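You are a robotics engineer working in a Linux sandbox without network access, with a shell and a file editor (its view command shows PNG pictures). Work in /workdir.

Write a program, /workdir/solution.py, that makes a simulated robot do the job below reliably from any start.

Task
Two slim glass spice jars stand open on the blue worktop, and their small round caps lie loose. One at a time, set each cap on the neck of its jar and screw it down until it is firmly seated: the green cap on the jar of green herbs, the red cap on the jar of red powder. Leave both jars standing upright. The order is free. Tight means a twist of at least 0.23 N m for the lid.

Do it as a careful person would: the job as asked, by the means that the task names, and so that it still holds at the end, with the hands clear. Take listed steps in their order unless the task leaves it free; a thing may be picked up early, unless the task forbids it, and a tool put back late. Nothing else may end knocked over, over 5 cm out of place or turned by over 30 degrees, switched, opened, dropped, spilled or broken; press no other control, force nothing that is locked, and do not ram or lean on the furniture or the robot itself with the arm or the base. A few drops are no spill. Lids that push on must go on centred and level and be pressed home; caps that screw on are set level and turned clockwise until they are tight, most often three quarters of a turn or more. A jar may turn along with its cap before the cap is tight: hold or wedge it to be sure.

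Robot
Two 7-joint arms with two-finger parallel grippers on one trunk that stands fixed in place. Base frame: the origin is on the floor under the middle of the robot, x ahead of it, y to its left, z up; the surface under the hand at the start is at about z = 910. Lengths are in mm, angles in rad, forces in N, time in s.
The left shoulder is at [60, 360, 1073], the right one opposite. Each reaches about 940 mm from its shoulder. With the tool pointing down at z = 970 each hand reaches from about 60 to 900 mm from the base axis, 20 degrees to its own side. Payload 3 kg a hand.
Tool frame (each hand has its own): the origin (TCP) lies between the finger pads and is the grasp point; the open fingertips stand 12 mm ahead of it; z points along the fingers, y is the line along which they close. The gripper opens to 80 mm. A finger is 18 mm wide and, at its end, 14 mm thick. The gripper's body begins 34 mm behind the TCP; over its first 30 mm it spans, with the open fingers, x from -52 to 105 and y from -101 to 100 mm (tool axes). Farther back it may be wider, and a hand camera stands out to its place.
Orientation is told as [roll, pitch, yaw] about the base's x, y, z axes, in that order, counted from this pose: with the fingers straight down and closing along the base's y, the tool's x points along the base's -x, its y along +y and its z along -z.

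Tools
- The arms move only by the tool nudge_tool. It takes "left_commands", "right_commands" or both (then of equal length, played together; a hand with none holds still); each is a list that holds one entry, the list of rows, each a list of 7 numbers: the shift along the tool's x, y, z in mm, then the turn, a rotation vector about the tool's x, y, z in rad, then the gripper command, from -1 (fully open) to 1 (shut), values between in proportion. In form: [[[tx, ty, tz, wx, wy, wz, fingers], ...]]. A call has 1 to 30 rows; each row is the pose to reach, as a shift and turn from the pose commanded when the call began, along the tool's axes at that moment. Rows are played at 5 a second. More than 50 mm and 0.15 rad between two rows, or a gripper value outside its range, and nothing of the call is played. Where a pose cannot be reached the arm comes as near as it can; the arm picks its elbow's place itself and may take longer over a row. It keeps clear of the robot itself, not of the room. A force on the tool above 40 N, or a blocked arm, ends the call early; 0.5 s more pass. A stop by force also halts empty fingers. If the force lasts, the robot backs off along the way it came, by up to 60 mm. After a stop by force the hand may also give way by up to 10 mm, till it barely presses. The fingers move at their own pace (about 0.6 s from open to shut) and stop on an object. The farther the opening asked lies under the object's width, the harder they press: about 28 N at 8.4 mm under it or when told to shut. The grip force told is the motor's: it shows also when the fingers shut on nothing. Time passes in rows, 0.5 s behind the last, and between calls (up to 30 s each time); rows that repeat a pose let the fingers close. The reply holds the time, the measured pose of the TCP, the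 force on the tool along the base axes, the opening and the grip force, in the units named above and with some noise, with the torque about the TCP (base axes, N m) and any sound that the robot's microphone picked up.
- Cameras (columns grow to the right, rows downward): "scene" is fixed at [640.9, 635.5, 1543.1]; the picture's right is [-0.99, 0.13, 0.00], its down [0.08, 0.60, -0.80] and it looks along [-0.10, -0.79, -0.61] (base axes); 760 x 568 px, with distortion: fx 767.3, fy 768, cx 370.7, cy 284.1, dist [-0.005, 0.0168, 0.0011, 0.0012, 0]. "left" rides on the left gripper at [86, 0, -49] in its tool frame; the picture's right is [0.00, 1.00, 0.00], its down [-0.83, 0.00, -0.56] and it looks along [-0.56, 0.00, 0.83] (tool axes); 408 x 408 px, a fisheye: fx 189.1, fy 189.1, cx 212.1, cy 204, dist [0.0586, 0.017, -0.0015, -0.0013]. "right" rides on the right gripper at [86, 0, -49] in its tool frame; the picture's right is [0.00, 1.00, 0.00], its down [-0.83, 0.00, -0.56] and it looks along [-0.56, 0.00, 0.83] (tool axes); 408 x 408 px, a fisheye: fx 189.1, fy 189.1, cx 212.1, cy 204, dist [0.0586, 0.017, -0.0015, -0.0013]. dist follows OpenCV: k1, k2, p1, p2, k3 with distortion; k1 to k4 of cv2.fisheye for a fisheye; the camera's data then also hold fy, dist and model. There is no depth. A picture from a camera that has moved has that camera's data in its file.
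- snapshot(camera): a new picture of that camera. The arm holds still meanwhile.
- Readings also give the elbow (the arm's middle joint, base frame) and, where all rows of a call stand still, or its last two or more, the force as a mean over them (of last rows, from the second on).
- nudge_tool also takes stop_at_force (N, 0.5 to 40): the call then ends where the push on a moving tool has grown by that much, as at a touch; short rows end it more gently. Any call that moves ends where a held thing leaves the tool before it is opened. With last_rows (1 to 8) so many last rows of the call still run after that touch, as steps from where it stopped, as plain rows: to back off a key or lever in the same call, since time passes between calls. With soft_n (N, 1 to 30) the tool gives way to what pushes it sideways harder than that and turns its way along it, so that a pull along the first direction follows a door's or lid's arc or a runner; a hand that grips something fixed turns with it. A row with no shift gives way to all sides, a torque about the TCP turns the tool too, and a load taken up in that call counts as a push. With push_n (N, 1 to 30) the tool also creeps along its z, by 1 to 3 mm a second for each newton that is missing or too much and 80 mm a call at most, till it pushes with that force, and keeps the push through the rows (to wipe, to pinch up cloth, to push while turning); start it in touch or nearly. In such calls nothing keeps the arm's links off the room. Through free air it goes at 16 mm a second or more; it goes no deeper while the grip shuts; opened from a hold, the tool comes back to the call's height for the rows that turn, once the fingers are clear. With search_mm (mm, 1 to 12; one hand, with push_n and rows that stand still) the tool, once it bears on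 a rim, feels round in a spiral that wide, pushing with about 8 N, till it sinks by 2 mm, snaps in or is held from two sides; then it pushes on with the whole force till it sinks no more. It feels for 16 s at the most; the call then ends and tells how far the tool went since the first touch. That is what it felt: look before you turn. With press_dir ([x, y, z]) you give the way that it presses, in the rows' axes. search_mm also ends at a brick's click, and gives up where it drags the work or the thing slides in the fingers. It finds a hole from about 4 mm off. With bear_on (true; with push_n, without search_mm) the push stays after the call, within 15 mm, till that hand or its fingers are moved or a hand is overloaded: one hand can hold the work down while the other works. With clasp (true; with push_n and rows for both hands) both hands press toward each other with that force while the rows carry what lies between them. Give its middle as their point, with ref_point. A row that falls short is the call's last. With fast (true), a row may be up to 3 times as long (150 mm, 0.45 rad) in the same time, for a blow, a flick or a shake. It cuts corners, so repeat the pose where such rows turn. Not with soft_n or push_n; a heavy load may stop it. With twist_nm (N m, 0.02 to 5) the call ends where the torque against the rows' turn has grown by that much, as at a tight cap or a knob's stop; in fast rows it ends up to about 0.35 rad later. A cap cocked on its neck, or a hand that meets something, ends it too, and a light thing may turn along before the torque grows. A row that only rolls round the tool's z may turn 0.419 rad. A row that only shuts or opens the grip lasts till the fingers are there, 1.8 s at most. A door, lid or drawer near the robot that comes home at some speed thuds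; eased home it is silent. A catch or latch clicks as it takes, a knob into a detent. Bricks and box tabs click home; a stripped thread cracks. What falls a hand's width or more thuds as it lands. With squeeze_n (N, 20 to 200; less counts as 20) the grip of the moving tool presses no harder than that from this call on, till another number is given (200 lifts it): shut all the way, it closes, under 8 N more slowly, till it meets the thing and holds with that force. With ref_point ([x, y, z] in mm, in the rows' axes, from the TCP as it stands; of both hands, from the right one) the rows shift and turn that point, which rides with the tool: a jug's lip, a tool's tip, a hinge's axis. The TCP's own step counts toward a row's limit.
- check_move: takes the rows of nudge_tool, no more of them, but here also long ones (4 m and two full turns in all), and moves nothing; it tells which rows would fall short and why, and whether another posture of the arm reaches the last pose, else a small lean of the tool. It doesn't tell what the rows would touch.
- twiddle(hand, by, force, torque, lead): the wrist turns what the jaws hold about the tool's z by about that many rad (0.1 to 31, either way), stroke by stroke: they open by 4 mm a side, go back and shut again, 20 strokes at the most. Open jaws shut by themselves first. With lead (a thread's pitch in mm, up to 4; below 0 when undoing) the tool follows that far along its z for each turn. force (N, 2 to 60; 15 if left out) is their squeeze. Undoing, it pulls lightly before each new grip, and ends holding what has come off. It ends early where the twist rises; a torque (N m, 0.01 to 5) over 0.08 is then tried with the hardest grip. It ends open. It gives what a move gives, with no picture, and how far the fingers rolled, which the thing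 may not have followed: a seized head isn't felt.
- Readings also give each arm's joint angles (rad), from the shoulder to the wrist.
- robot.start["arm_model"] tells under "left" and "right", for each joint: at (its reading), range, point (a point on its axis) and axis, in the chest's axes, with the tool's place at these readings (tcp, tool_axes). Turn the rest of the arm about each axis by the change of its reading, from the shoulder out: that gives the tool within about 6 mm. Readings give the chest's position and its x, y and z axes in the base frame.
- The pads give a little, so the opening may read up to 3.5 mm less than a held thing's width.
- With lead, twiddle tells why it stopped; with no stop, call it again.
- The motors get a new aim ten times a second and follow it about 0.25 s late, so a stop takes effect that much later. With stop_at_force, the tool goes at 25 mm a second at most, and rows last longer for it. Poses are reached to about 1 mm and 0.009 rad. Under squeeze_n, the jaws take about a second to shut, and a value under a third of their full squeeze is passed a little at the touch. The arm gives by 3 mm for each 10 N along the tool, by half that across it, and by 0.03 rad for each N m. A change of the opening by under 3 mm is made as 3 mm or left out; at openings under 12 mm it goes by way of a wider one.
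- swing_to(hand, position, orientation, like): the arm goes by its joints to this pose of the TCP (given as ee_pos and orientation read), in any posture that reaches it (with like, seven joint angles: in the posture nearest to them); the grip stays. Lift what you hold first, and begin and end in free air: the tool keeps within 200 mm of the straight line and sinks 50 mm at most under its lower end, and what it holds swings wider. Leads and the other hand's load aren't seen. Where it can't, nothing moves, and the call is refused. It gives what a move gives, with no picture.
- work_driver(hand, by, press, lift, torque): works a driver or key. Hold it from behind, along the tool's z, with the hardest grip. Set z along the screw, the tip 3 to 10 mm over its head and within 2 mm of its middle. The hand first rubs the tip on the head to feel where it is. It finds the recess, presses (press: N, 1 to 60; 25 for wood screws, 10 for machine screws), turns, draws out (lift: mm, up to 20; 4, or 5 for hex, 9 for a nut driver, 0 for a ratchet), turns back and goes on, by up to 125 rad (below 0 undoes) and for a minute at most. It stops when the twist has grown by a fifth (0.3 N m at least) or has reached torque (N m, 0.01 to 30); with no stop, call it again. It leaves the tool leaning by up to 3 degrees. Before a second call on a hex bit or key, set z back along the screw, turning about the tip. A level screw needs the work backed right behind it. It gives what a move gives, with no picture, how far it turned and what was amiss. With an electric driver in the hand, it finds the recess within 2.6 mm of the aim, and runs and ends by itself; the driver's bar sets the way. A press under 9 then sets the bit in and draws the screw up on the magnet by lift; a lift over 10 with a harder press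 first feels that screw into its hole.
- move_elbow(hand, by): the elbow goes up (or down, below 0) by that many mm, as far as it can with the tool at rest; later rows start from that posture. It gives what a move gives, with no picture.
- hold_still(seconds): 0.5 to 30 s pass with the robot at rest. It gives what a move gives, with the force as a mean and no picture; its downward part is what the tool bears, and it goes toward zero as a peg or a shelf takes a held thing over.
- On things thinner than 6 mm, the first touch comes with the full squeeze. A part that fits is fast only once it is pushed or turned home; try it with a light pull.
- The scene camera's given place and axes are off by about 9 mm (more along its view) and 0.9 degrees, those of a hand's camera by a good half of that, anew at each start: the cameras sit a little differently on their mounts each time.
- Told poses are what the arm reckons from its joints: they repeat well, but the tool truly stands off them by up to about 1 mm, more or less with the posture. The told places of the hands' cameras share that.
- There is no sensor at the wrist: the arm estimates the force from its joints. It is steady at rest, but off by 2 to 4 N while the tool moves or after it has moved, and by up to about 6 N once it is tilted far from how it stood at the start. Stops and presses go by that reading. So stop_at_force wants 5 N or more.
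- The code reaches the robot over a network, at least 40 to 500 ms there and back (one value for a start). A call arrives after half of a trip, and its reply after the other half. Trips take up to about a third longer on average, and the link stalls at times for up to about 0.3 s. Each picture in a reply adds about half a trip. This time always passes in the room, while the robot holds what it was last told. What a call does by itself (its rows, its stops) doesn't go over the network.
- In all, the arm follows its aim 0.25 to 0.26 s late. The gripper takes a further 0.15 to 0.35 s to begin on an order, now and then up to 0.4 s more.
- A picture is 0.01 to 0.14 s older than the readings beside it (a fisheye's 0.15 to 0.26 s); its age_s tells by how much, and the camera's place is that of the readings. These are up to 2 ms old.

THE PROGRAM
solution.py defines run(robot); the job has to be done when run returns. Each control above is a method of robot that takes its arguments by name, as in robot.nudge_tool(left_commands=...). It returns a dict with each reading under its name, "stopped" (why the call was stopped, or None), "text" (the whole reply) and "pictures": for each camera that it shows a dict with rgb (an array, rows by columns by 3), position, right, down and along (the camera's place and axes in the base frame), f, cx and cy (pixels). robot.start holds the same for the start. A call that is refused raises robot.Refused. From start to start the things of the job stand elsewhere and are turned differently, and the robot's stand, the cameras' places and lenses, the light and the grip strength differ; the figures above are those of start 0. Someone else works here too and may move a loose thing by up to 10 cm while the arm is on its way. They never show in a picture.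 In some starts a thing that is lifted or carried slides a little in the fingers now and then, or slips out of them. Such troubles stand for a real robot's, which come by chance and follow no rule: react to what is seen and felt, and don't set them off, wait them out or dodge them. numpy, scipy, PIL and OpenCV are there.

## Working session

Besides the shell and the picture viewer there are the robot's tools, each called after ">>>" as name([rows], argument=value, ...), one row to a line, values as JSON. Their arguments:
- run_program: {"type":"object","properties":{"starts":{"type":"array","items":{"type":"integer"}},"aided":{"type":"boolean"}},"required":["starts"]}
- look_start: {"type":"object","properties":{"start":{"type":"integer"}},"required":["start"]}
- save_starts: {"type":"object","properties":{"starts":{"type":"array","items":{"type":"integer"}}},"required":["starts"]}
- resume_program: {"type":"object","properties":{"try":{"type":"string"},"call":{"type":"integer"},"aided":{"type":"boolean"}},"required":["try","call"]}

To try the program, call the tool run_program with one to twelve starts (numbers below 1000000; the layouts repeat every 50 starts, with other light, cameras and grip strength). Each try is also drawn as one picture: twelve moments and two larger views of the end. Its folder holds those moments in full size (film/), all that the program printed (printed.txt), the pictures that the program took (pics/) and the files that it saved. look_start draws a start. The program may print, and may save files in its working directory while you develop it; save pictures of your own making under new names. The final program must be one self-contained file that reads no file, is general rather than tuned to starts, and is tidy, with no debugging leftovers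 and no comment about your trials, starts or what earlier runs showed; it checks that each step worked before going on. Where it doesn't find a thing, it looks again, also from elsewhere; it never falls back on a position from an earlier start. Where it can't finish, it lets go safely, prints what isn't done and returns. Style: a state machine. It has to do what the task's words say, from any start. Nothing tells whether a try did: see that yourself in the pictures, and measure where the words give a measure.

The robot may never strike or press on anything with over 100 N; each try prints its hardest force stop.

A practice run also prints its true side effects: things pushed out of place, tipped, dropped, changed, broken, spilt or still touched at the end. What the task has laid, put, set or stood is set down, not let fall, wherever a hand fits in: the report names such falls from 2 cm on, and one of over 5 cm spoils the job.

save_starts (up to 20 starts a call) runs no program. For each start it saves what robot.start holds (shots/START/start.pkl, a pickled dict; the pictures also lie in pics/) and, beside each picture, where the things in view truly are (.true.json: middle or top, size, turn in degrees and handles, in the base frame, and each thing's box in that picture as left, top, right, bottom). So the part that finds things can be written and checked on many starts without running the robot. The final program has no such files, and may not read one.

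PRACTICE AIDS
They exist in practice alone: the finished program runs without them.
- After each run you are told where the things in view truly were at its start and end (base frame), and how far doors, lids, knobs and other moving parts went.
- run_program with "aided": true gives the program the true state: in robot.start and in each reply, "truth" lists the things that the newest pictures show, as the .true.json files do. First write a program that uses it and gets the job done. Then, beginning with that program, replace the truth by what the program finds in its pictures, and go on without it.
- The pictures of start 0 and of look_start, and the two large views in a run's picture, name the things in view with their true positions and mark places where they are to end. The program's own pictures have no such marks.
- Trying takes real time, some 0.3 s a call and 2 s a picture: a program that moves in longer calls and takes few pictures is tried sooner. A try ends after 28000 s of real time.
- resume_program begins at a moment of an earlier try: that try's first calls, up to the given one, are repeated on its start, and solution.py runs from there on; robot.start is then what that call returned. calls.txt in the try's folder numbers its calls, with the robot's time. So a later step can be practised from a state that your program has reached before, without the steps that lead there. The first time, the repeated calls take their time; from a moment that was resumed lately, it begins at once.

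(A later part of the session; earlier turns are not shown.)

```bash
cd /workdir; cat src/c_plan.py src/d_arms.py
```

```text
# ------------------------------------------------------------------- planning

HANDS = ("left", "right")
INWARD = {"left": -1.0, "right": 1.0}   # the sense of the turn from straight ahead towards the other arm
SHOULDER = {"left": np.array([60.0, 360.0, 1073.0]), "right": np.array([60.0, -360.0, 1073.0])}
PAD = 3.5                       # from the TCP to the middle of the pads
SPAN = 60.0                     # opening with which the fingers go round a cap or a neck
TURN_LEAN = np.radians(25.0)    # keeps the turning hand clear of the holder's camera
HOLD_LEAN = np.radians(-83.0)
# Ways to take a thing from above, by the part that is gripped: lean and height of the pads.
GRIPS = {"cap": ((0.0, TABLE + 10.0), (0.2, TABLE + 13.0), (0.44, TABLE + 14.0)),
         "neck": ((0.0, RIM - 8.0), (0.44, RIM - 8.0), (0.61, RIM - 8.0)),
         "body": ((0.0, RIM - 27.0), (0.2, RIM - 25.5), (0.44, RIM - 24.5))}
EDGE_Z = TABLE + 20.0           # height of the pads on a cap that stands on its edge
TIP = 0.44                      # such a cap is taken with this lean and set down with the opposite one
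TURN_Z = RIM + 3.0
HOLD_Z = TABLE + 56.0
HOLD_ANGLES = np.radians([45.0, 60.0, 75.0, 90.0, 105.0, 120.0])    # inward from straight ahead
HOLD_BACK = 1.0                 # the holder's pads stand this far short of the jar's axis
STAND_OFF = 55.0
CARRY_Z = RIM + 30.0
TRAVEL_Z = RIM + 80.0
AT_HOME = 42.0                  # a jar this near to where it was found needn't be put back
FAILURE = 110.0                 # what a pose costs for each failure at one like it
STROKE = 1.5
STROKE_START = np.radians(45.0)
FACINGS = np.radians(np.arange(0.0, 360.0, 15.0))
SPOTS = np.stack(np.meshgrid(np.arange(440.0, 800.0, 30.0), np.arange(-440.0, 290.0, 30.0)), -1).reshape(-1, 2)

# A pose of a hand: the middle of its pads, the azimuth of its camera's side, its lean to that side.
Pose = namedtuple("Pose", "pads facing lean")
Shift = namedtuple("Shift", "thing hand grip path")
Tipping = namedtuple("Tipping", "cap hand grip")
Capping = namedtuple("Capping", "colour hand grip holder bearing")
PARK = {"left": Pose(np.array([330.0, 430.0, 1200.0]), np.pi, 0.0),
        "right": Pose(np.array([330.0, -430.0, 1200.0]), np.pi, 0.0)}
MEETING = Pose(np.array([560.0, 0.0, RIM + 160.0]), np.pi, 0.0)

# The hand as balls (x, y, z, radius in the tool frame): body, box, camera, its line of sight, and wrist.
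HAND_BALLS = np.array(
    [[0, y, z, r] for y in range(-84, 85, 28) for z, r in ((-56, 24), (-88, 28))]
    + [[-40, 0, -57, 18], [-40, 0, -70, 18], [94, 0, -66, 22], [58, 0, -82, 11], [60, 0, -10, 12],
       [0, 0, -135, 50], [0, -75, -135, 32], [0, 75, -135, 32], [0, 0, -180, 55], [0, 0, -225, 55]], float)


def other(hand):
    return HANDS[1 - HANDS.index(hand)]


def tool_axes(facing, lean):
    """The tool's x, y and z as columns."""
    facing, lean = np.broadcast_arrays(np.asarray(facing, float), np.asarray(lean, float))
    out, cos, sin = heading(facing), np.cos(lean)[..., None], np.sin(lean)[..., None]
    return np.stack([out * cos - UP * sin, np.cross(out, UP), -out * sin - UP * cos], -1)


def wrist(hand, pose):
    """The middle of the wrist of a hand that comes from above, and its sixth joint's axis."""
    z = tool_axes(pose.facing, pose.lean)[..., 2]
    out = pose.pads - SHOULDER[hand]
    out = unit(out - z * np.sum(out * z, -1)[..., None])
    return pose.pads - (207.0 + PAD) * z - 88.0 * out, np.cross(z, out)


def neutral(hand, pose):
    """The facing that the hand has there with its last joint in the middle of its range."""
    return azimuth(pose.pads - SHOULDER[hand]) + np.pi + 0.785 * INWARD[hand]


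def wound(hand, pose):
    """The pose's facing, by whole turns brought to where the last joint has room; and that room."""
    middle = neutral(hand, pose)
    off = (pose.facing - middle + np.pi) % (2 * np.pi) - np.pi
    return middle + off, 2.865 - np.abs(off)


def in_reach(hand, pose, spare=0.0):
    distance = length(wrist(hand, pose)[0] - SHOULDER[hand])
    return (distance > 310.0 + spare) & (distance < 706.0 - spare) & (wound(hand, pose)[1] > 0.4)


def balls(pose, opening, hand=None):
    """Middles and radii of balls that cover a hand; with its name, also its wrist."""
    fingers = [[0, side * (opening / 2 + y), z, r] for side in (-1, 1) for y, z, r in ((7, 3, 12), (15, -20, 15))]
    shape = np.vstack([fingers, HAND_BALLS])
    axes = tool_axes(pose.facing, pose.lean)
    middles = pose.pads[..., None, :] + np.einsum("...ij,nj->...ni", axes, shape[:, :3] - [0, 0, PAD])
    if hand is None:
        return middles, shape[:, 3]
    centre, axis = wrist(hand, pose)
    joint = centre[..., None, :] + axis[..., None, :] * np.array([[-45.0], [0.0], [45.0]])
    return np.concatenate([middles, joint], -2), np.append(shape[:, 3], [55.0] * 3)


def between(first, second, shares):
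    """Poses part of the way from one to another; the shares make a new first axis."""
    def mix(a, b, extra):
        share = np.reshape(shares, (-1,) + (1,) * (np.ndim(first.facing + second.facing) + extra))
        return a + share * (b - a)
    return Pose(mix(first.pads, second.pads, 1), mix(first.facing, second.facing, 0), mix(first.lean, second.lean, 0))


def at(pose, place, z=None):
    """The pose moved over another place, and to another height if one is given."""
    return pose._replace(pads=point(place, pose.pads[2] if z is None else z))


def part_of(thing, capped):
    """What a thing is gripped by from above."""
    return "cap" if thing.kind == "cap" else "body" if thing.colour in capped else "neck"


def holding(place, bearing, back=0.0, z=HOLD_Z):
    """The holder's pose at a jar, pointing along the bearing."""
    return Pose(point(place, z) - (HOLD_BACK + back) * heading(bearing), bearing, HOLD_LEAN)


def meeting(hand, back=0.0):
    """The hand's pose where the two hands pass a cap, pointing at each other."""
    bearing = (INWARD[hand] * np.pi / 2) % (2 * np.pi)
    return Pose(MEETING.pads - (1.0 + back) * heading(bearing), bearing, -np.pi / 2)


class Planner:
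    """Chooses the next thing to do from where everything stands."""

    def __init__(self, scene, failed):
        self.places = {thing: scene[thing] for thing in scene.index}
        self.homes, self.capped, self.on_edge = scene.homes, scene.capped, scene.on_edge
        self.failed, self.known_grips = failed, {}
        square = np.ones((7, 7), np.uint8)
        blue = cv2.morphologyEx((scene.blue > 0.6).astype(np.uint8), cv2.MORPH_OPEN, square)
        labels = cv2.connectedComponents(blue, connectivity=4)[1]
        top = labels == np.bincount(labels[blue > 0], minlength=2).argmax()
        for thing, place in [*self.places.items(), *self.homes.items()]:
            top |= length(GRID - place) < RADIUS[thing.kind] + 20.0
        top = cv2.morphologyEx(top.astype(np.uint8), cv2.MORPH_CLOSE, square)
        behind_edge = np.maximum.accumulate(cv2.erode(top, np.ones((11, 11), np.uint8)), 0)
        clutter = cv2.morphologyEx(behind_edge & (1 - top), cv2.MORPH_OPEN, square)
        self.to_edge, self.to_clutter = (GRID_STEP * cv2.distanceTransform(free, cv2.DIST_L2, 5).clip(0, 200)
                                         for free in (top, 1 - clutter))
        self.spots = SPOTS[self.read(self.to_edge, SPOTS) > 60.0]

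    @staticmethod
    def read(chart, points):
        cell = np.rint((points[..., :2] - GRID[0, 0]) / GRID_STEP).astype(int)
        return chart[cell[..., 0].clip(0, len(GRID_X) - 1), cell[..., 1].clip(0, len(GRID_Y) - 1)]

    def others(self, *things):
        return {thing: place for thing, place in self.places.items() if thing not in things}

    def room(self, shape, places):
        """The least distance of a hand's balls from these things and from unknown ones."""
        middles, radii = shape
        bodies = [(self.read(self.to_clutter, middles), TABLE + 170.0)]
        bodies += [(length(middles[..., :2] - place) - RADIUS[thing.kind], TABLE + HEIGHT[thing.kind])
                   for thing, place in places.items()]
        return np.min([np.hypot(np.maximum(beside, 0), np.maximum(middles[..., 2] - top, 0)) - radii
                       for beside, top in bodies], (0, -1))

    @staticmethod
    def elbow_room(spots, places):
        """How far a thing at each spot would stand from the nearest of these things."""
        return np.min([length(spots[..., :2] - place) - 43.0 for place in places.values()], 0)

    def dislike(self, hand, pose):
        """A cost for poses like those at which a hand has failed before; twice rules a grip out."""
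        cost = np.zeros(np.shape(pose.facing))
        for name, bad in self.failed:
            if name == hand:
                alike = np.cos(pose.facing - bad.facing) > 0.9
                cost = cost + FAILURE * (alike & (length((pose.pads - bad.pads)[..., :2]) < 70.0))
        return cost

    def around_home(self, jar, radius):
        """Places on the worktop at this distance from where a jar was found, the nearest to the jar first."""
        ring = self.homes[jar] + radius * heading(FACINGS[::2] if radius else FACINGS[:1])[:, :2]
        ring = ring[self.read(self.to_edge, ring) >= min(self.read(self.to_edge, self.homes[jar]) - 10.0, 50.0)]
        return ring[np.argsort(length(ring - self.places[jar]))]

    def holds(self, colour, holder, spots, spare):
        """(cost, spot, bearing) for each way in which this hand holds a jar at a spot and the other turns its cap."""
        angle = np.tile(HOLD_ANGLES, len(spots))
        spots, bearing = np.repeat(spots, len(HOLD_ANGLES), 0), (INWARD[holder] * angle) % (2 * np.pi)
        places, turner = self.others(Thing("jar", colour), Thing("cap", colour)), other(holder)
        fine, room = True, self.elbow_room(spots, places)
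        for back in (0.0, STAND_OFF):
            pose = holding(spots, bearing, back)
            arm = pose.pads - 210.0 * tool_axes(bearing, HOLD_LEAN)[..., 2] - SHOULDER[holder]
            bend = np.degrees(angle - INWARD[holder] * azimuth(arm))
            fine &= (length(arm) > 350.0 + spare) & (length(arm) < 700.0 - spare)
            fine &= (bend > 30.0 + spare / 3) & (bend < 115.0 - spare / 3)
            room = np.minimum(room, self.room(balls(pose, 80.0), places))
        for turn in (STROKE, STROKE / 2, 0.0):
            pose = Pose(point(spots, TURN_Z - 3.0), bearing + STROKE_START - turn, TURN_LEAN)
            fine &= in_reach(turner, pose._replace(pads=point(spots, TRAVEL_Z)), spare)
            room = np.minimum(room, self.room(balls(pose, SPAN, turner), places))
        cost = (self.dislike(holder, holding(spots, bearing)) + self.dislike(turner, pose)
                + 40.0 * np.abs(angle - 1.45) - np.minimum(room, 50.0)
                - 0.5 * np.minimum(self.read(self.to_edge, spots), 150.0))
        keep = fine & (room > 14.0 + spare)
        return list(zip(cost[keep], spots[keep], bearing[keep]))

    def grips(self, thing, place, ways, facings=FACINGS):
        """(cost, hand, pose) for each of these ways to take a thing at a place from above, cheapest first."""
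        found = []
        for hand in HANDS:
            for lean, z in ways:
                pose = Pose(point(place, z), facings, lean)
                facing, slack = wound(hand, pose)
                room = self.room(balls(pose, SPAN, hand), self.others(thing))
                fine = in_reach(hand, pose) & in_reach(hand, at(pose, place, TRAVEL_Z - 30.0)) & (room > 8.0)
                fine &= self.dislike(hand, pose) <= FAILURE
                stretch = np.maximum(length(wrist(hand, pose)[0] - SHOULDER[hand]) - 640.0, 0.0)
                tips = balls(pose, SPAN)[0][:, [0, 2]]
                off_top = np.maximum(15.0 - self.read(self.to_edge, tips).min(1), 0.0) * (thing.kind == "cap")
                cost = (self.dislike(hand, pose) + 20.0 * lean + 0.4 * stretch + 2.0 * off_top
                        - np.minimum(room, 40.0) - 5.0 * np.minimum(slack, 1.5))
                found += [(c, hand, pose._replace(facing=f)) for c, f in zip(cost[fine], facing[fine])]
        return sorted(found, key=lambda grip: grip[0])

    def can_end(self, hand, pose, places, spare=0.0):
        """Whether a hand that keeps its facing can come down to this pose among these things."""
        return (in_reach(hand, at(pose, pose.pads, TRAVEL_Z), spare) and abs(wound(hand, pose)[0] - pose.facing) < 0.1
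                and self.room(balls(pose, SPAN, hand), places) > 12.0 + spare and self.dislike(hand, pose) <= FAILURE)

    def pick(self, colour, place, spot, spare):
        """A hand, and its upright grip, to take the cap from a place to its jar at a spot; or None."""
        cap, jar = Thing("cap", colour), Thing("jar", colour)
        key = (cap, *place)
        if key not in self.known_grips:
            apart = copy.copy(self)
            apart.places = self.others(jar)
            self.known_grips[key] = apart.grips(cap, place, GRIPS["cap"][:1])
        upright = Pose(point(spot, TRAVEL_Z), FACINGS, 0.0)
        able = [hand for hand in HANDS if in_reach(hand, upright, spare).any()]
        for _, hand, grip in self.known_grips[key]:
            if (hand in able and in_reach(hand, at(grip, place, TRAVEL_Z), spare)
                    and self.room(balls(grip, SPAN, hand), {jar: spot}) > 10.0 + spare
                    and self.can_end(hand, at(grip, spot, RIM), self.others(cap, jar), spare)):
                return hand, grip
        return None

    def free_place(self, hand, cap):
        """An upright pose in which this hand can set a cap down in the open, or None."""
        cost = length(self.spots - MEETING.pads[:2]) - 4.0 * np.minimum(self.elbow_room(self.spots, self.places), 100.0)
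        grips = (grip for spot in self.spots[np.argsort(cost)]
                 for _, able, grip in self.grips(cap, spot, GRIPS["cap"][:1]) if able == hand)
        return next(grips, None)

    def tipping(self, cap):
        """A way to lay down a cap that stands on its edge, to whichever side, or None."""
        facings = azimuth(self.on_edge[cap]) + np.array([0.0, np.pi])
        ways = [(hand, grip._replace(pads=None, lean=0.0))
                for _, hand, grip in self.grips(cap, self.places[cap], [(-TIP, EDGE_Z), (TIP, EDGE_Z)], facings)]
        return next((Tipping(cap, hand, at(grip, self.places[cap], EDGE_Z))
                     for hand, grip in ways if ways.count((hand, grip)) == 2), None)

    def shift(self, thing, goal):
        """A way to carry a thing just above the worktop to the goal, or None."""
        start, places = self.places[thing], self.others(thing)
        if self.elbow_room(goal, places) < 20.0:
            return None
        corners = np.vstack([(start + goal) / 2, self.spots])
        shares = np.linspace(0.0, 1.0, 12)[:, None]
        paths = np.concatenate([start + shares * (corners[:, None] - start),
                                corners[:, None] + shares * (goal - corners[:, None])], 1)
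        clear = self.elbow_room(paths, places).min(1) > min(18.0, self.elbow_room(start, places) - 1.0)
        lengths = length(corners - start) + length(corners - goal)
        order = [i for i in np.argsort(np.round(lengths), kind="stable") if clear[i]]
        order = order[:2] + order[2:42:5]
        if thing not in self.known_grips:
            self.known_grips[thing] = self.grips(thing, start, GRIPS[part_of(thing, self.capped)])
        for _, hand, grip in self.known_grips[thing] if order else []:
            if self.can_end(hand, at(grip, goal), places):
                pose = at(grip, paths[order])
                fine = (in_reach(hand, pose) & (self.room(balls(pose, SPAN, hand), places) > 8.0)).all(1)
                if fine.any():
                    best = order[fine.argmax()]
                    return Shift(thing, hand, grip, [corners[best], goal] if best else [goal])
        return None

    def after(self, step):
        """A planner for the time after this step."""
        later = copy.copy(self)
        later.known_grips = {}
        if isinstance(step, Shift):
            later.places = {**self.places, step.thing: step.path[-1]}
        else:
            later.places, later.capped = self.others(Thing("cap", step.colour)), self.capped | {step.colour}
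        return later

    def shifts(self, moves):
        """Shifts that take each thing to its goal, in whichever order works, or None."""
        if not moves:
            return []
        for i, (thing, goal) in enumerate(moves):
            first = self.shift(thing, goal)
            rest = first and self.after(first).shifts(moves[:i] + moves[i + 1:])
            if rest is not None:
                return [first] + rest
        return None

    def effort(self, jar, spot):
        """The cost of taking a jar to a spot, and later back home."""
        there, back = length(spot - self.places[jar]), length(spot - self.homes[jar])
        return (there > 0.0) * (140.0 + 0.4 * there) + (back > AT_HOME) * (100.0 + 0.4 * back)

    def plans(self, colour):
        """Yields (cost, steps) that get this cap onto its jar, cheapest first, one for each spot."""
        jar, cap = Thing("jar", colour), Thing("cap", colour)
        spots = np.vstack([self.spots, self.around_home(jar, 35.0)])
        spots = spots[length(spots - self.places[jar]) > 15.0]
        holds = [(cost + self.effort(jar, spot), spot, (holder, bearing))
                 for holder in HANDS for where, spare in ((self.places[jar][None], 0.0), (spots, 8.0))
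                 for cost, spot, bearing in self.holds(colour, holder, where, spare)]
        choices = []
        for cost, spot, hold in holds:
            choices.append((cost, spot, hold, self.places.get(cap)))
            for place in spot + 130.0 * heading(FACINGS[::4])[:, :2] if cap in self.places else []:
                if self.read(self.to_edge, place) > 50.0 and self.elbow_room(place, self.others(jar, cap)) > 40.0:
                    choices.append((cost + 100.0 + 0.1 * length(place - self.places[cap]), spot, hold, place))
        used, misses = set(), 0
        for cost, spot, hold, place in sorted(choices, key=lambda choice: choice[0]):
            if tuple(spot) in used or misses > 40:
                continue
            moves = [(thing, goal) for thing, goal in ((jar, spot), (cap, place))
                     if goal is not None and (self.places[thing] != goal).any()]
            pick = (None, None) if place is None else self.pick(colour, place, spot, 6.0 if moves else 0.0)
            if pick is None:
                continue
            steps = self.shifts(moves)
            misses += steps is None
            if steps is not None:
                used.add(tuple(spot))
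                yield cost, steps + [Capping(colour, *pick, *hold)]

    def spread(self):
        """A Shift that takes a thing away from the others and from the middle, or None."""
        spots, choices = self.spots, []
        for thing, place in self.others(*self.on_edge).items():
            crowd = {**self.others(thing), None: np.array([560.0, -60.0])}
            gain = np.minimum(self.elbow_room(spots, crowd), 220.0) - self.elbow_room(place, crowd)
            worth = gain + 100.0 * (part_of(thing, self.capped) == "neck") - 0.1 * length(spots - place)
            choices += [(w, thing, spot) for w, spot in zip(worth[gain > 30.0], spots[gain > 30.0])]
        ways = (self.shift(thing, spot) for _, thing, spot in sorted(choices, key=lambda choice: -choice[0]))
        return next(filter(None, ways), None)

    def next_step(self, colours):
        """The first step of the cheapest way to cap the jars of these colours, or None."""
        for step in filter(None, map(self.tipping, self.on_edge)):
            return step
        colours = [colour for colour in colours if Thing("cap", colour) not in self.on_edge]
        best, first = np.inf, None
        for colour in colours:
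            for cost, steps in islice(self.plans(colour), 14):
                if cost - 125.0 * (len(colours) - 1) > best:
                    break
                later = reduce(Planner.after, steps, self)
                cost += sum(next(later.plans(rest), (900.0,))[0] for rest in colours if rest != colour)
                if cost < best:
                    best, first = cost, steps[0]
        return first or self.spread()

    def stray(self, jar):
        return length(self.places[jar] - self.homes[jar])

    def returns(self, jar):
        """Yields Shifts that take a jar back to where it was found, or nearer to it; the nearest first."""
        for radius in (0.0, 20.0, 35.0, 60.0, 100.0, 150.0):
            if self.stray(jar) > max(AT_HOME, radius + 15.0):
                yield from filter(None, (self.shift(jar, goal) for goal in self.around_home(jar, radius)))

    def way_back(self):
        """The first Shift of the best way to put both jars back, or None."""
        best, first = np.inf, None
        for jar, second in permutations(JARS):
            for step in islice(self.returns(jar), 20):
                end = self.after(step)
                end = reduce(Planner.after, islice(end.returns(second), 1), end)
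                strays = np.array([end.stray(jar), end.stray(second)])
                cost = np.sum(strays + 100.0 * (strays > AT_HOME))
                if cost < best:
                    best, first = cost, step
                if strays.max() < AT_HOME:
                    break
        return first


# --------------------------------------------------------------------- moving

FINGERS_DOWN = np.diag([-1.0, 1.0, -1.0])
SHUT, CRACK = 0.0, 4.0
# Postures, as joint angles: for a hand that points down, and for a level hand that leaves room for the other arm.
ELBOW_UP = [0.0, -0.9, 0.0, 2.5, 0.0, 1.6, 0.0]
ELBOW_OUT = [-0.2, 0.5, 0.5, 1.9, 1.5, 1.2, 0.7]


class Trouble(Exception):
    """A step didn't work out; the hands have to be cleared and the scene looked at anew."""


class Arms:
    """The two arms, moved from pose to pose."""

    def __init__(self, robot):
        self.robot, self.now = robot, robot.start
        self.facing = dict.fromkeys(HANDS, np.pi)
        self.opening = dict.fromkeys(HANDS, 80.0)
        self.mounts = {hand: Mount(robot.start["pictures"][hand], self.frame(hand)[1]) for hand in HANDS}
        self.failed = []

    def frame(self, hand):
        axes = Rotation.from_euler("xyz", self.now[hand + "_orientation"]).as_matrix() @ FINGERS_DOWN
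        return np.array(self.now[hand + "_ee_pos"], float), axes

    def pose(self, hand):
        tcp, axes = self.frame(hand)
        turn = (np.arctan2(axes[0, 1], -axes[1, 1]) - self.facing[hand] + np.pi) % (2 * np.pi) - np.pi
        return Pose(tcp + PAD * axes[:, 2], self.facing[hand] + turn, np.arctan2(-axes[2, 0], -axes[2, 2]))

    def width(self, hand):
        return self.now[hand + "_width"]

    def view(self, hand, picture=None):
        picture = picture or self.robot.snapshot(camera=hand)["pictures"][hand]
        return View(picture, self.mounts[hand], *self.frame(hand), self.width(hand))

    def play(self, hand, rows, **options):
        """Plays rows of shifts and turns; tells whether the call was stopped."""
        command = 1.0 - self.opening[hand] / 40.0
        rows = [[float(v) for v in row] + [command] for row in rows]
        try:
            self.now = self.robot.nudge_tool(**{hand + "_commands": [rows]}, **options)
        except self.robot.Refused as refusal:
            raise Trouble(f"a move of the {hand} hand was refused: {refusal}") from None
        self.facing[hand] = self.pose(hand).facing
        return bool(self.now["stopped"])

    def still(self, hand, count, **options):
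        return self.play(hand, np.zeros((count, 6)), **options)

    def fingers(self, hand, opening):
        """Shuts or opens; out of a grip by a crack at first, lest the thing cling to a pad and be dragged along."""
        if opening == self.opening[hand]:
            return
        crack = [min(self.width(hand) + CRACK, opening)] if self.opening[hand] == SHUT else []
        for width in crack + [opening]:
            self.opening[hand] = width
            self.still(hand, 1)

    def downward(self, hand):
        """Straight down, in the tool's axes."""
        return [float(v) for v in -self.frame(hand)[1][2]]

    def move(self, hand, goal, step=40.0, roll=0.0, **options):
        """Goes straight to a pose, rolled about the fingers as asked; tells whether it was stopped on the way."""
        start = self.pose(hand)
        rolled = Rotation.from_matrix(tool_axes(start.facing, start.lean).T @ self.frame(hand)[1]).as_rotvec()
        to_roll = np.array([0.0, 0.0, roll]) - rolled
        turn = np.hypot(goal.facing - start.facing, goal.lean - start.lean) + length(to_roll)
        count = int(max(length(goal.pads - start.pads) / step, turn / 0.11)) + 1
        calls = int(max(count / 28.0, turn / 2.0)) + 1
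        for shares in np.array_split(np.arange(1, count + 1) / count, calls):
            way = between(start, goal, shares)
            tcp, axes = self.frame(hand)
            aims = tool_axes(way.facing, way.lean) @ turned(rolled + shares[:, None] * to_roll)
            shifts = (way.pads - PAD * aims[:, :, 2] - tcp) @ axes
            if self.play(hand, np.hstack([shifts, Rotation.from_matrix(axes.T @ aims).as_rotvec()]), **options):
                return True
        return False

    def go(self, hand, goal, step=40.0, within=3.0, **options):
        """Goes to a pose and makes sure that the hand got there."""
        for distance, angle in ((within, 0.03), (3.0, 0.05)):
            if self.move(hand, goal, step, **options):
                break
            now = self.pose(hand)
            askew = abs(now.facing - goal.facing) + abs(now.lean - goal.lean)
            if length(now.pads - goal.pads) < distance and askew < angle:
                return
        self.failed.append((hand, goal))
        raise Trouble(f"the {hand} hand didn't get to its place: {self.now['stopped'] or 'out of reach'}")

    def swing(self, hand, goal, like):
        """Goes to a pose in free air by the joints, in the posture nearest to the given one, if it can."""
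        axes = tool_axes(goal.facing, goal.lean)
        orientation = Rotation.from_matrix(axes @ FINGERS_DOWN).as_euler("xyz")
        try:
            self.now = self.robot.swing_to(hand=hand, position=(goal.pads - PAD * axes[:, 2]).tolist(),
                                           orientation=orientation.tolist(), like=like)
            self.facing[hand] = goal.facing
        except self.robot.Refused:
            self.move(hand, goal)

    def height(self, hand, z, step=40.0, **options):
        """Goes straight up or down; tells whether it was stopped on the way."""
        pose = self.pose(hand)
        return self.move(hand, pose._replace(pads=point(pose.pads, z)), step, **options)

    def travel(self, hand, goal):
        """Goes to a pose over the top of everything."""
        if self.pose(hand).pads[2] < TRAVEL_Z - 35.0:
            self.height(hand, TRAVEL_Z - 30.0)
        self.go(hand, goal)

    def park(self, hand):
        """Takes a hand out of the way; by the joints where its posture bars the straight way."""
        if length(self.pose(hand).pads - PARK[hand].pads) > 10.0:
            try:
                self.travel(hand, PARK[hand])
            except Trouble:
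                self.height(hand, PARK[hand].pads[2])
                self.swing(hand, PARK[hand], ELBOW_UP)
                self.go(hand, PARK[hand])
```

```bash
cd /workdir; cat src/e_job.py; ls runs | tail -5
```

```text
# -------------------------------------------------------------------- the job

# Where the hands look from: hand, place and facings in degrees. The later ones are for what is still missing.
STATIONS = [("left", (550.0, 70.0), (225, 135, 45)), ("right", (600.0, -220.0), (135, 225, 315)),
            ("right", (700.0, -400.0), (120, 210, 300)), ("left", (700.0, 200.0), (240, 150, 60)),
            ("right", (440.0, -330.0), (120, 210, 300)), ("left", (440.0, 180.0), (240, 150, 60))]
LOOK_Z = TABLE + 260.0
WIDTHS = {"cap": (35.5, 40.0), "neck": (29.5, 36.5), "body": (39.0, 45.0)}
HOVER = 5.0         # how far above the worktop a thing is shifted
LEG = 20.0          # how far a jar goes between two looks at it: too little to topple it if its foot drags
PLAY = (0.5, 1.3)   # how far off the neck's middle a cap goes on surely, and at most
AIMS = np.stack(np.meshgrid(*[np.linspace(-6.0, 6.0, 49)] * 2), -1)
TWIST = 0.5
CROSSED = np.pi / 4  # with both hands rolled by this much, their fingers fit round one cap
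MAX_TROUBLES, MAX_DEAD_ENDS, MAX_SHIFTS, MAX_TAPS, MAX_TURN = 25, 3, 30, 30, 15.0


def named(thing):
    return f"the {thing.colour} {thing.kind}"


class Job:
    """The state machine: each state does one step, checks it and returns the next state."""

    def __init__(self, robot):
        self.arms = Arms(robot)
        self.scene = Scene(self.arms.mounts.values())
        self.views = [self.arms.view(hand, robot.start["pictures"][hand]) for hand in HANDS]
        self.open = list(COLOURS)
        self.step = None
        self.taken_at = None    # the pose in which the carried cap was gripped
        self.aim = None         # where the pads have to be for that cap to be over the neck
        self.shifts = self.troubles = self.dead_ends = 0

    def run(self):
        state = self.survey
        while state and self.troubles < MAX_TROUBLES + 3:
            try:
                state = state()
            except Trouble as trouble:
                print(f"{state.__name__}: {trouble}")
                self.troubles += 1
                state = self.recover if self.troubles < MAX_TROUBLES else self.leave
        undone = [f"the {colour} cap isn't screwed on" for colour in self.open]
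        undone += [f"{named(jar)} isn't back in its place" for jar in JARS
                   if jar in self.scene.index and length(self.scene[jar] - self.scene.homes[jar]) > 50.0]
        print("Not done: " + "; ".join(undone) if undone else "Both caps are on tight.")

    # What the states have in common

    @property
    def jar(self):
        return Thing("jar", self.step.colour)

    @property
    def holder(self):
        return self.step.holder

    @property
    def turner(self):
        return other(self.step.holder)

    def fail(self, hand, reason):
        """Gives up a step, and notes the hand's pose so that the next plan prefers another."""
        self.arms.failed.append((hand, self.arms.pose(hand)))
        raise Trouble(reason)

    def look(self, hand):
        """A new view, which must not show bare worktop where something stood."""
        view = self.arms.view(hand)
        for thing in self.scene.index:
            if view.bare(thing, self.scene[thing]):
                raise Trouble(f"{named(thing)} is no longer where it was")
        return view

    def confirm(self, hand, thing):
        """A new view, which must show the thing where it is believed to be."""
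        view = self.look(hand)
        if view.fit(thing, self.scene[thing], 6.0) is None:
            self.fail(hand, f"{named(thing)} doesn't show where it should")
        return view

    def two_views(self, hand, thing, grip):
        """Views of a thing from two sides by an upright hand, which ends over it."""
        above = at(grip, self.scene[thing], TRAVEL_Z)
        views = []
        for facing in (grip.facing + np.copysign(np.pi / 2, neutral(hand, above) - grip.facing), grip.facing):
            self.arms.travel(hand, above._replace(facing=facing))
            views.append(self.look(hand))
        return views

    def pinpoint(self, hand, thing, grip):
        if not self.scene.measure(self.two_views(hand, thing, grip), [thing]):
            self.fail(hand, f"{named(thing)} doesn't show where it should")

    def holds(self, hand, part):
        return WIDTHS[part][0] < self.arms.width(hand) < WIDTHS[part][1]

    def feel(self, hand, part):
        if not self.holds(hand, part):
            raise Trouble(f"the {hand} hand doesn't hold the {part}: its opening is {self.arms.width(hand):.1f}")

    def grip(self, hand, part):
        self.arms.fingers(hand, SHUT)
        if not self.holds(hand, part):
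            self.fail(hand, f"the {hand} hand missed the {part}: its opening is {self.arms.width(hand):.1f}")

    def take(self, hand, thing, grip):
        """Comes down on a thing from above, looks at it once more and grips it; returns that view."""
        place, z = self.scene[thing], grip.pads[2]
        top = TABLE + HEIGHT[thing.kind]
        self.arms.go(hand, at(grip, place, top + 25.0), 20.0, stop_at_force=8)
        view = self.confirm(hand, thing) if thing.kind == "jar" else self.look(hand)
        self.arms.go(hand, at(grip, place, z + 12.0), 5.0, stop_at_force=8)
        self.arms.go(hand, at(grip, place), 4.0, within=0.8, stop_at_force=8)
        self.grip(hand, part_of(thing, self.scene.capped))
        return view

    def set_down(self, hand, z):
        """Lowers what the hand holds till it stands on the worktop, and lets go."""
        self.arms.height(hand, z - 3.0, 1.5, stop_at_force=5)
        self.arms.fingers(hand, SPAN)

    def carry(self, hand, thing, start, path):
        """Carries a thing just above the worktop; a jar is watched for sliding in the fingers."""
        gripped = self.arms.view(hand) if thing.kind == "jar" else None
        if gripped and gripped.fit(thing, start.pads[:2], 6.0) is None:
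            self.fail(hand, f"{named(thing)} doesn't stand straight in the fingers")
        self.arms.height(hand, start.pads[2] + HOVER, 2.5)
        for here, there in zip([start.pads[:2]] + path, path):
            for place in np.linspace(here, there, int(length(there - here) / LEG) + 2)[1:]:
                self.arms.go(hand, at(start, place, start.pads[2] + HOVER), 8.0)
                self.feel(hand, part_of(thing, self.scene.capped))
                if gripped and gripped.has_slid(self.arms.view(hand), start.pads):
                    raise Trouble(f"{named(thing)} has slid in the fingers")

    def turn(self, angle, step):
        """Turns the cap clockwise under a light push: (angle turned, whether the twist stopped it)."""
        before, down = self.arms.pose(self.turner), np.array(self.arms.downward(self.turner))
        rows = [[0, 0, 0, *(a * down)] for a in np.linspace(0.0, angle, int(np.ceil(abs(angle) / step)) + 1)[1:]]
        self.arms.play(self.turner, rows, ref_point=[0.0, 0.0, PAD], push_n=6, press_dir=down.tolist(), twist_nm=TWIST)
        return before.facing - self.arms.pose(self.turner).facing, "torque" in (self.arms.now["stopped"] or "")

    def let_go_of_cap(self):
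        """Takes the push off the cap before opening, which would else flick the jar."""
        self.arms.still(self.turner, 4, push_n=1, press_dir=self.arms.downward(self.turner))
        self.feel(self.turner, "cap")
        self.arms.fingers(self.turner, SPAN)

    def let_go_of_jar(self, hand):
        pose = self.arms.pose(hand)
        self.arms.fingers(hand, 80.0)
        self.arms.move(hand, pose._replace(pads=pose.pads - STAND_OFF * heading(pose.facing)), 15.0)

    def clear_hands(self):
        """Puts a carried cap back, lets go of everything and takes both hands away, one that holds a jar last."""
        home, self.taken_at = self.taken_at, None
        if home is not None and self.arms.width(self.step.hand) > WIDTHS["cap"][0]:
            self.arms.height(self.step.hand, CARRY_Z, 10.0)
            self.arms.go(self.step.hand, at(home, home.pads, CARRY_Z), 25.0)
            self.arms.height(self.step.hand, home.pads[2] + 10.0, 10.0, stop_at_force=6)
            self.set_down(self.step.hand, home.pads[2])
        for hand in sorted(HANDS, key=lambda hand: self.arms.pose(hand).lean < -1.0):
            pose = self.arms.pose(hand)
            if pose.lean < -1.0 and pose.pads[2] < TRAVEL_Z:
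                if self.arms.opening[hand] == SHUT:
                    self.let_go_of_jar(hand)
                self.arms.height(hand, TRAVEL_Z + 10.0)
            elif self.arms.opening[hand] == SHUT:
                self.arms.fingers(hand, SPAN)
            self.arms.park(hand)

    # The states

    def survey(self):
        """Finds everything anew, from more stations while something is missing."""
        views, self.views = self.views, []
        for number, (hand, place, facings) in enumerate(STATIONS):
            self.arms.park(other(hand))
            for facing in np.radians(facings):
                self.arms.travel(hand, Pose(point(place, LOOK_Z), facing, 0.0))
                views.append(self.arms.view(hand))
            if number:
                missing = self.scene.find(views, set(COLOURS) - set(self.open))
                if not missing:
                    return self.inspect
        print("Not found: " + ", ".join(map(named, missing)))
        return self.leave if set(missing) & set(JARS) else self.inspect

    def inspect(self):
        """Takes a closer look at each cap that seems to stand on its edge."""
        for cap in list(self.scene.on_edge):
            above = Pose(point(self.scene[cap], TRAVEL_Z), 0.0, 0.0)
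            hand = min(HANDS, key=lambda hand: length(SHOULDER[hand] - above.pads))
            self.arms.park(other(hand))
            self.scene.check_lie(self.two_views(hand, cap, above._replace(facing=neutral(hand, above))), cap)
        return self.choose

    def choose(self):
        """Picks the next step from where everything stands."""
        planner = Planner(self.scene, self.arms.failed)
        to_do = [colour for colour in self.open if self.dead_ends < MAX_DEAD_ENDS
                 and (colour in self.scene.capped or Thing("cap", colour) in self.scene.index)]
        self.step = planner.next_step(to_do) if to_do else planner.way_back()
        if self.step is None and to_do:
            self.dead_ends += 1
            raise Trouble("no way found to get at the jars and caps")
        if self.step is None or self.shifts >= MAX_SHIFTS:
            return self.leave
        if isinstance(self.step, Shift):
            return self.shift
        if isinstance(self.step, Tipping):
            return self.lay_flat
        return self.hold_jar if self.step.colour in self.scene.capped else self.fetch_cap

    def shift(self):
        """Takes a jar or a cap to a better place, or a jar back."""
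        thing, hand, grip, path = self.step
        self.shifts += 1
        self.arms.park(other(hand))
        self.arms.opening[hand] = SPAN
        above = at(grip, grip.pads, TRAVEL_Z)
        self.arms.travel(hand, above if in_reach(hand, above) else at(grip, grip.pads, TRAVEL_Z - 30.0))
        self.scene.measure([self.look(hand)], [thing])
        self.take(hand, thing, grip)
        start = self.arms.pose(hand)
        try:
            self.carry(hand, thing, start, path)
        finally:
            self.set_down(hand, start.pads[2])
            self.scene.put(thing, self.arms.pose(hand).pads)
        self.arms.height(hand, TRAVEL_Z)
        self.scene.measure([self.confirm(hand, thing)], [thing])
        return self.choose

    def fetch_cap(self):
        """Takes the cap and brings it over the neck."""
        colour, hand, grip = self.step[:3]
        cap = Thing("cap", colour)
        self.arms.park(other(hand))
        self.arms.opening[hand] = SPAN
        self.pinpoint(hand, self.jar, grip)
        self.pinpoint(hand, cap, grip)
        view = self.take(hand, cap, grip)
        self.taken_at, place, ahead = self.arms.pose(hand), self.scene.remove(cap), heading(grip.facing)[:2]
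        self.aim = self.scene[self.jar] - ahead * ((place - self.taken_at.pads[:2]) @ ahead)
        self.arms.height(hand, CARRY_Z)
        self.feel(hand, "cap")
        if view.hollow(colour, point(place, TABLE + HEIGHT["cap"]), UP):
            return self.turn_over
        self.arms.go(hand, at(grip, self.aim, CARRY_Z))
        self.feel(hand, "cap")
        self.confirm(hand, self.jar)
        return self.set_on

    def turn_over(self):
        """Passes a cap that lay upside down to the other hand, which sets it down the right way up."""
        giver, taker = self.step.hand, other(self.step.hand)
        goal = Planner(self.scene, self.arms.failed).free_place(taker, Thing("cap", self.step.colour))
        if goal is None:
            raise Trouble("there is no free place for the cap")
        self.arms.travel(giver, MEETING)
        self.arms.opening[taker] = SPAN
        for hand, back in ((giver, 0.0), (taker, STAND_OFF)):
            self.arms.swing(hand, meeting(hand, 2 * back)._replace(lean=HOLD_LEAN), ELBOW_OUT)
            self.arms.go(hand, meeting(hand, back), within=0.8, roll=CROSSED)
        if not self.arms.move(taker, meeting(taker), 5.0, roll=CROSSED, stop_at_force=8):
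            self.arms.fingers(taker, SHUT)
        if self.holds(taker, "cap"):
            self.step, self.taken_at = self.step._replace(hand=taker), goal
        empty = other(self.step.hand)
        self.arms.fingers(empty, SPAN)
        self.arms.move(empty, meeting(empty, 2 * STAND_OFF), 15.0, roll=CROSSED)
        self.arms.park(empty)
        self.arms.go(self.step.hand, MEETING)
        if empty == taker:
            raise Trouble(f"the {taker} hand didn't get the cap")
        return self.recover

    def lay_flat(self):
        """Takes a cap that stands on its edge and tips it over onto its open end."""
        cap, hand, grip = self.step
        place, towards_camera = self.scene[cap], heading(grip.facing)
        self.arms.park(other(hand))
        self.arms.opening[hand] = SPAN
        self.arms.travel(hand, at(grip, place, TRAVEL_Z))
        self.arms.go(hand, at(grip, place, EDGE_Z + 40.0), 20.0, stop_at_force=8)
        hollow = self.look(hand).hollow(cap.colour, grip.pads + 9.0 * towards_camera, towards_camera)
        grip = grip._replace(lean=-TIP if hollow else TIP)
        self.arms.go(hand, at(grip, place, EDGE_Z + 40.0), stop_at_force=8)
        self.arms.go(hand, grip, 5.0, within=0.8, stop_at_force=8)
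        self.grip(hand, "cap")
        self.arms.height(hand, EDGE_Z + 2 * HOVER, 5.0)
        self.arms.go(hand, at(grip, place, EDGE_Z + 2 * HOVER)._replace(lean=-grip.lean), stop_at_force=8)
        self.set_down(hand, EDGE_Z)
        return self.recover

    def set_on(self):
        """Lowers the cap over the neck; where it lands on the rim, tries the likeliest place not yet tried."""
        colour, hand, grip = self.step[:3]
        aims = self.aim + AIMS
        chance = (1.0 + (length(AIMS) / 2.0) ** 2) ** -3
        on_rim = self.taken_at.pads[2] + RIM - TABLE
        z = on_rim + 8.0
        for _ in range(MAX_TAPS):
            best = np.unravel_index(cv2.GaussianBlur(chance, (0, 0), 2.0).argmax(), chance.shape)
            self.arms.go(hand, at(grip, aims[best], z), 5.0, within=0.4)
            touched = self.arms.height(hand, on_rim - 18.0, 2.0, stop_at_force=5)
            self.feel(hand, "cap")
            pads = self.arms.pose(hand).pads
            if not touched:
                raise Trouble("the cap meets no neck")
            if pads[2] < on_rim - 4.5:
                self.taken_at = None
                self.arms.fingers(hand, SPAN)
                self.scene.capped.add(colour)
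                return self.hold_jar
            chance *= 0.02 + ramp(length(aims - pads[:2]), *PLAY)
            z = pads[2] + 3.0
            self.arms.height(hand, z, 3.0)
        raise Trouble("the cap doesn't go over the neck")

    def hold_jar(self):
        """The holder grips the jar's body from the side."""
        place, bearing = self.scene[self.jar], self.step.bearing
        self.arms.park(self.turner)
        self.arms.park(self.holder)
        self.arms.opening[self.holder] = 80.0
        self.arms.swing(self.holder, holding(place, bearing, STAND_OFF, LOOK_Z), ELBOW_OUT)
        self.arms.go(self.holder, holding(place, bearing, STAND_OFF, TRAVEL_Z + 10.0))
        self.look(self.holder)
        self.arms.go(self.holder, holding(place, bearing, STAND_OFF), 10.0, stop_at_force=10)
        if not self.scene.shows_cap([self.confirm(self.holder, self.jar)], self.step.colour):
            raise Trouble(f"the cap doesn't show on {named(self.jar)}")
        self.arms.go(self.holder, holding(place, bearing), 8.0, within=0.8, stop_at_force=10)
        self.grip(self.holder, "body")
        pads, ahead = self.arms.pose(self.holder).pads[:2], heading(bearing)[:2]
        self.scene.put(self.jar, pads + ahead * ((place - pads) @ ahead))
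        return self.screw

    def screw(self):
        """Turns the cap stroke by stroke till the twist stops it twice in the same place."""
        start = Pose(point(self.scene[self.jar], TURN_Z), self.step.bearing + STROKE_START, TURN_LEAN)
        self.arms.opening[self.turner] = SPAN
        self.arms.travel(self.turner, at(start, start.pads, TRAVEL_Z))
        self.arms.go(self.turner, at(start, start.pads, TURN_Z + 25.0), 20.0, stop_at_force=8)
        self.arms.go(self.turner, at(start, start.pads, TURN_Z + 8.0), 5.0, stop_at_force=8)
        total = 0.0
        while total < MAX_TURN:
            self.arms.go(self.turner, at(start, start.pads, TURN_Z - min(0.57 * total, 3.0)), within=0.8)
            self.grip(self.turner, "cap")
            self.feel(self.holder, "body")
            angle, stopped = self.turn(STROKE, 0.1 if total < 2.5 else 0.05)
            if stopped:
                more, stopped = self.turn(0.3, 0.025)
                angle += more
            total += angle
            self.let_go_of_cap()
            if stopped:
                return self.release
        raise Trouble("the cap doesn't get tight")

    def release(self):
        """Lets go of the jar and makes sure that it stands with its cap on."""
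        self.arms.height(self.turner, TRAVEL_Z)
        self.arms.park(self.turner)
        self.let_go_of_jar(self.holder)
        if not self.scene.shows_cap([self.confirm(self.holder, self.jar)], self.step.colour):
            raise Trouble(f"the cap doesn't show on {named(self.jar)}")
        self.open.remove(self.step.colour)
        self.clear_hands()
        return self.choose

    def recover(self):
        self.clear_hands()
        return self.survey

    def leave(self):
        self.clear_hands()


def run(robot):
    Job(robot).run()
047_start317
047_start318
047_start323
047_start329
047_start331
```

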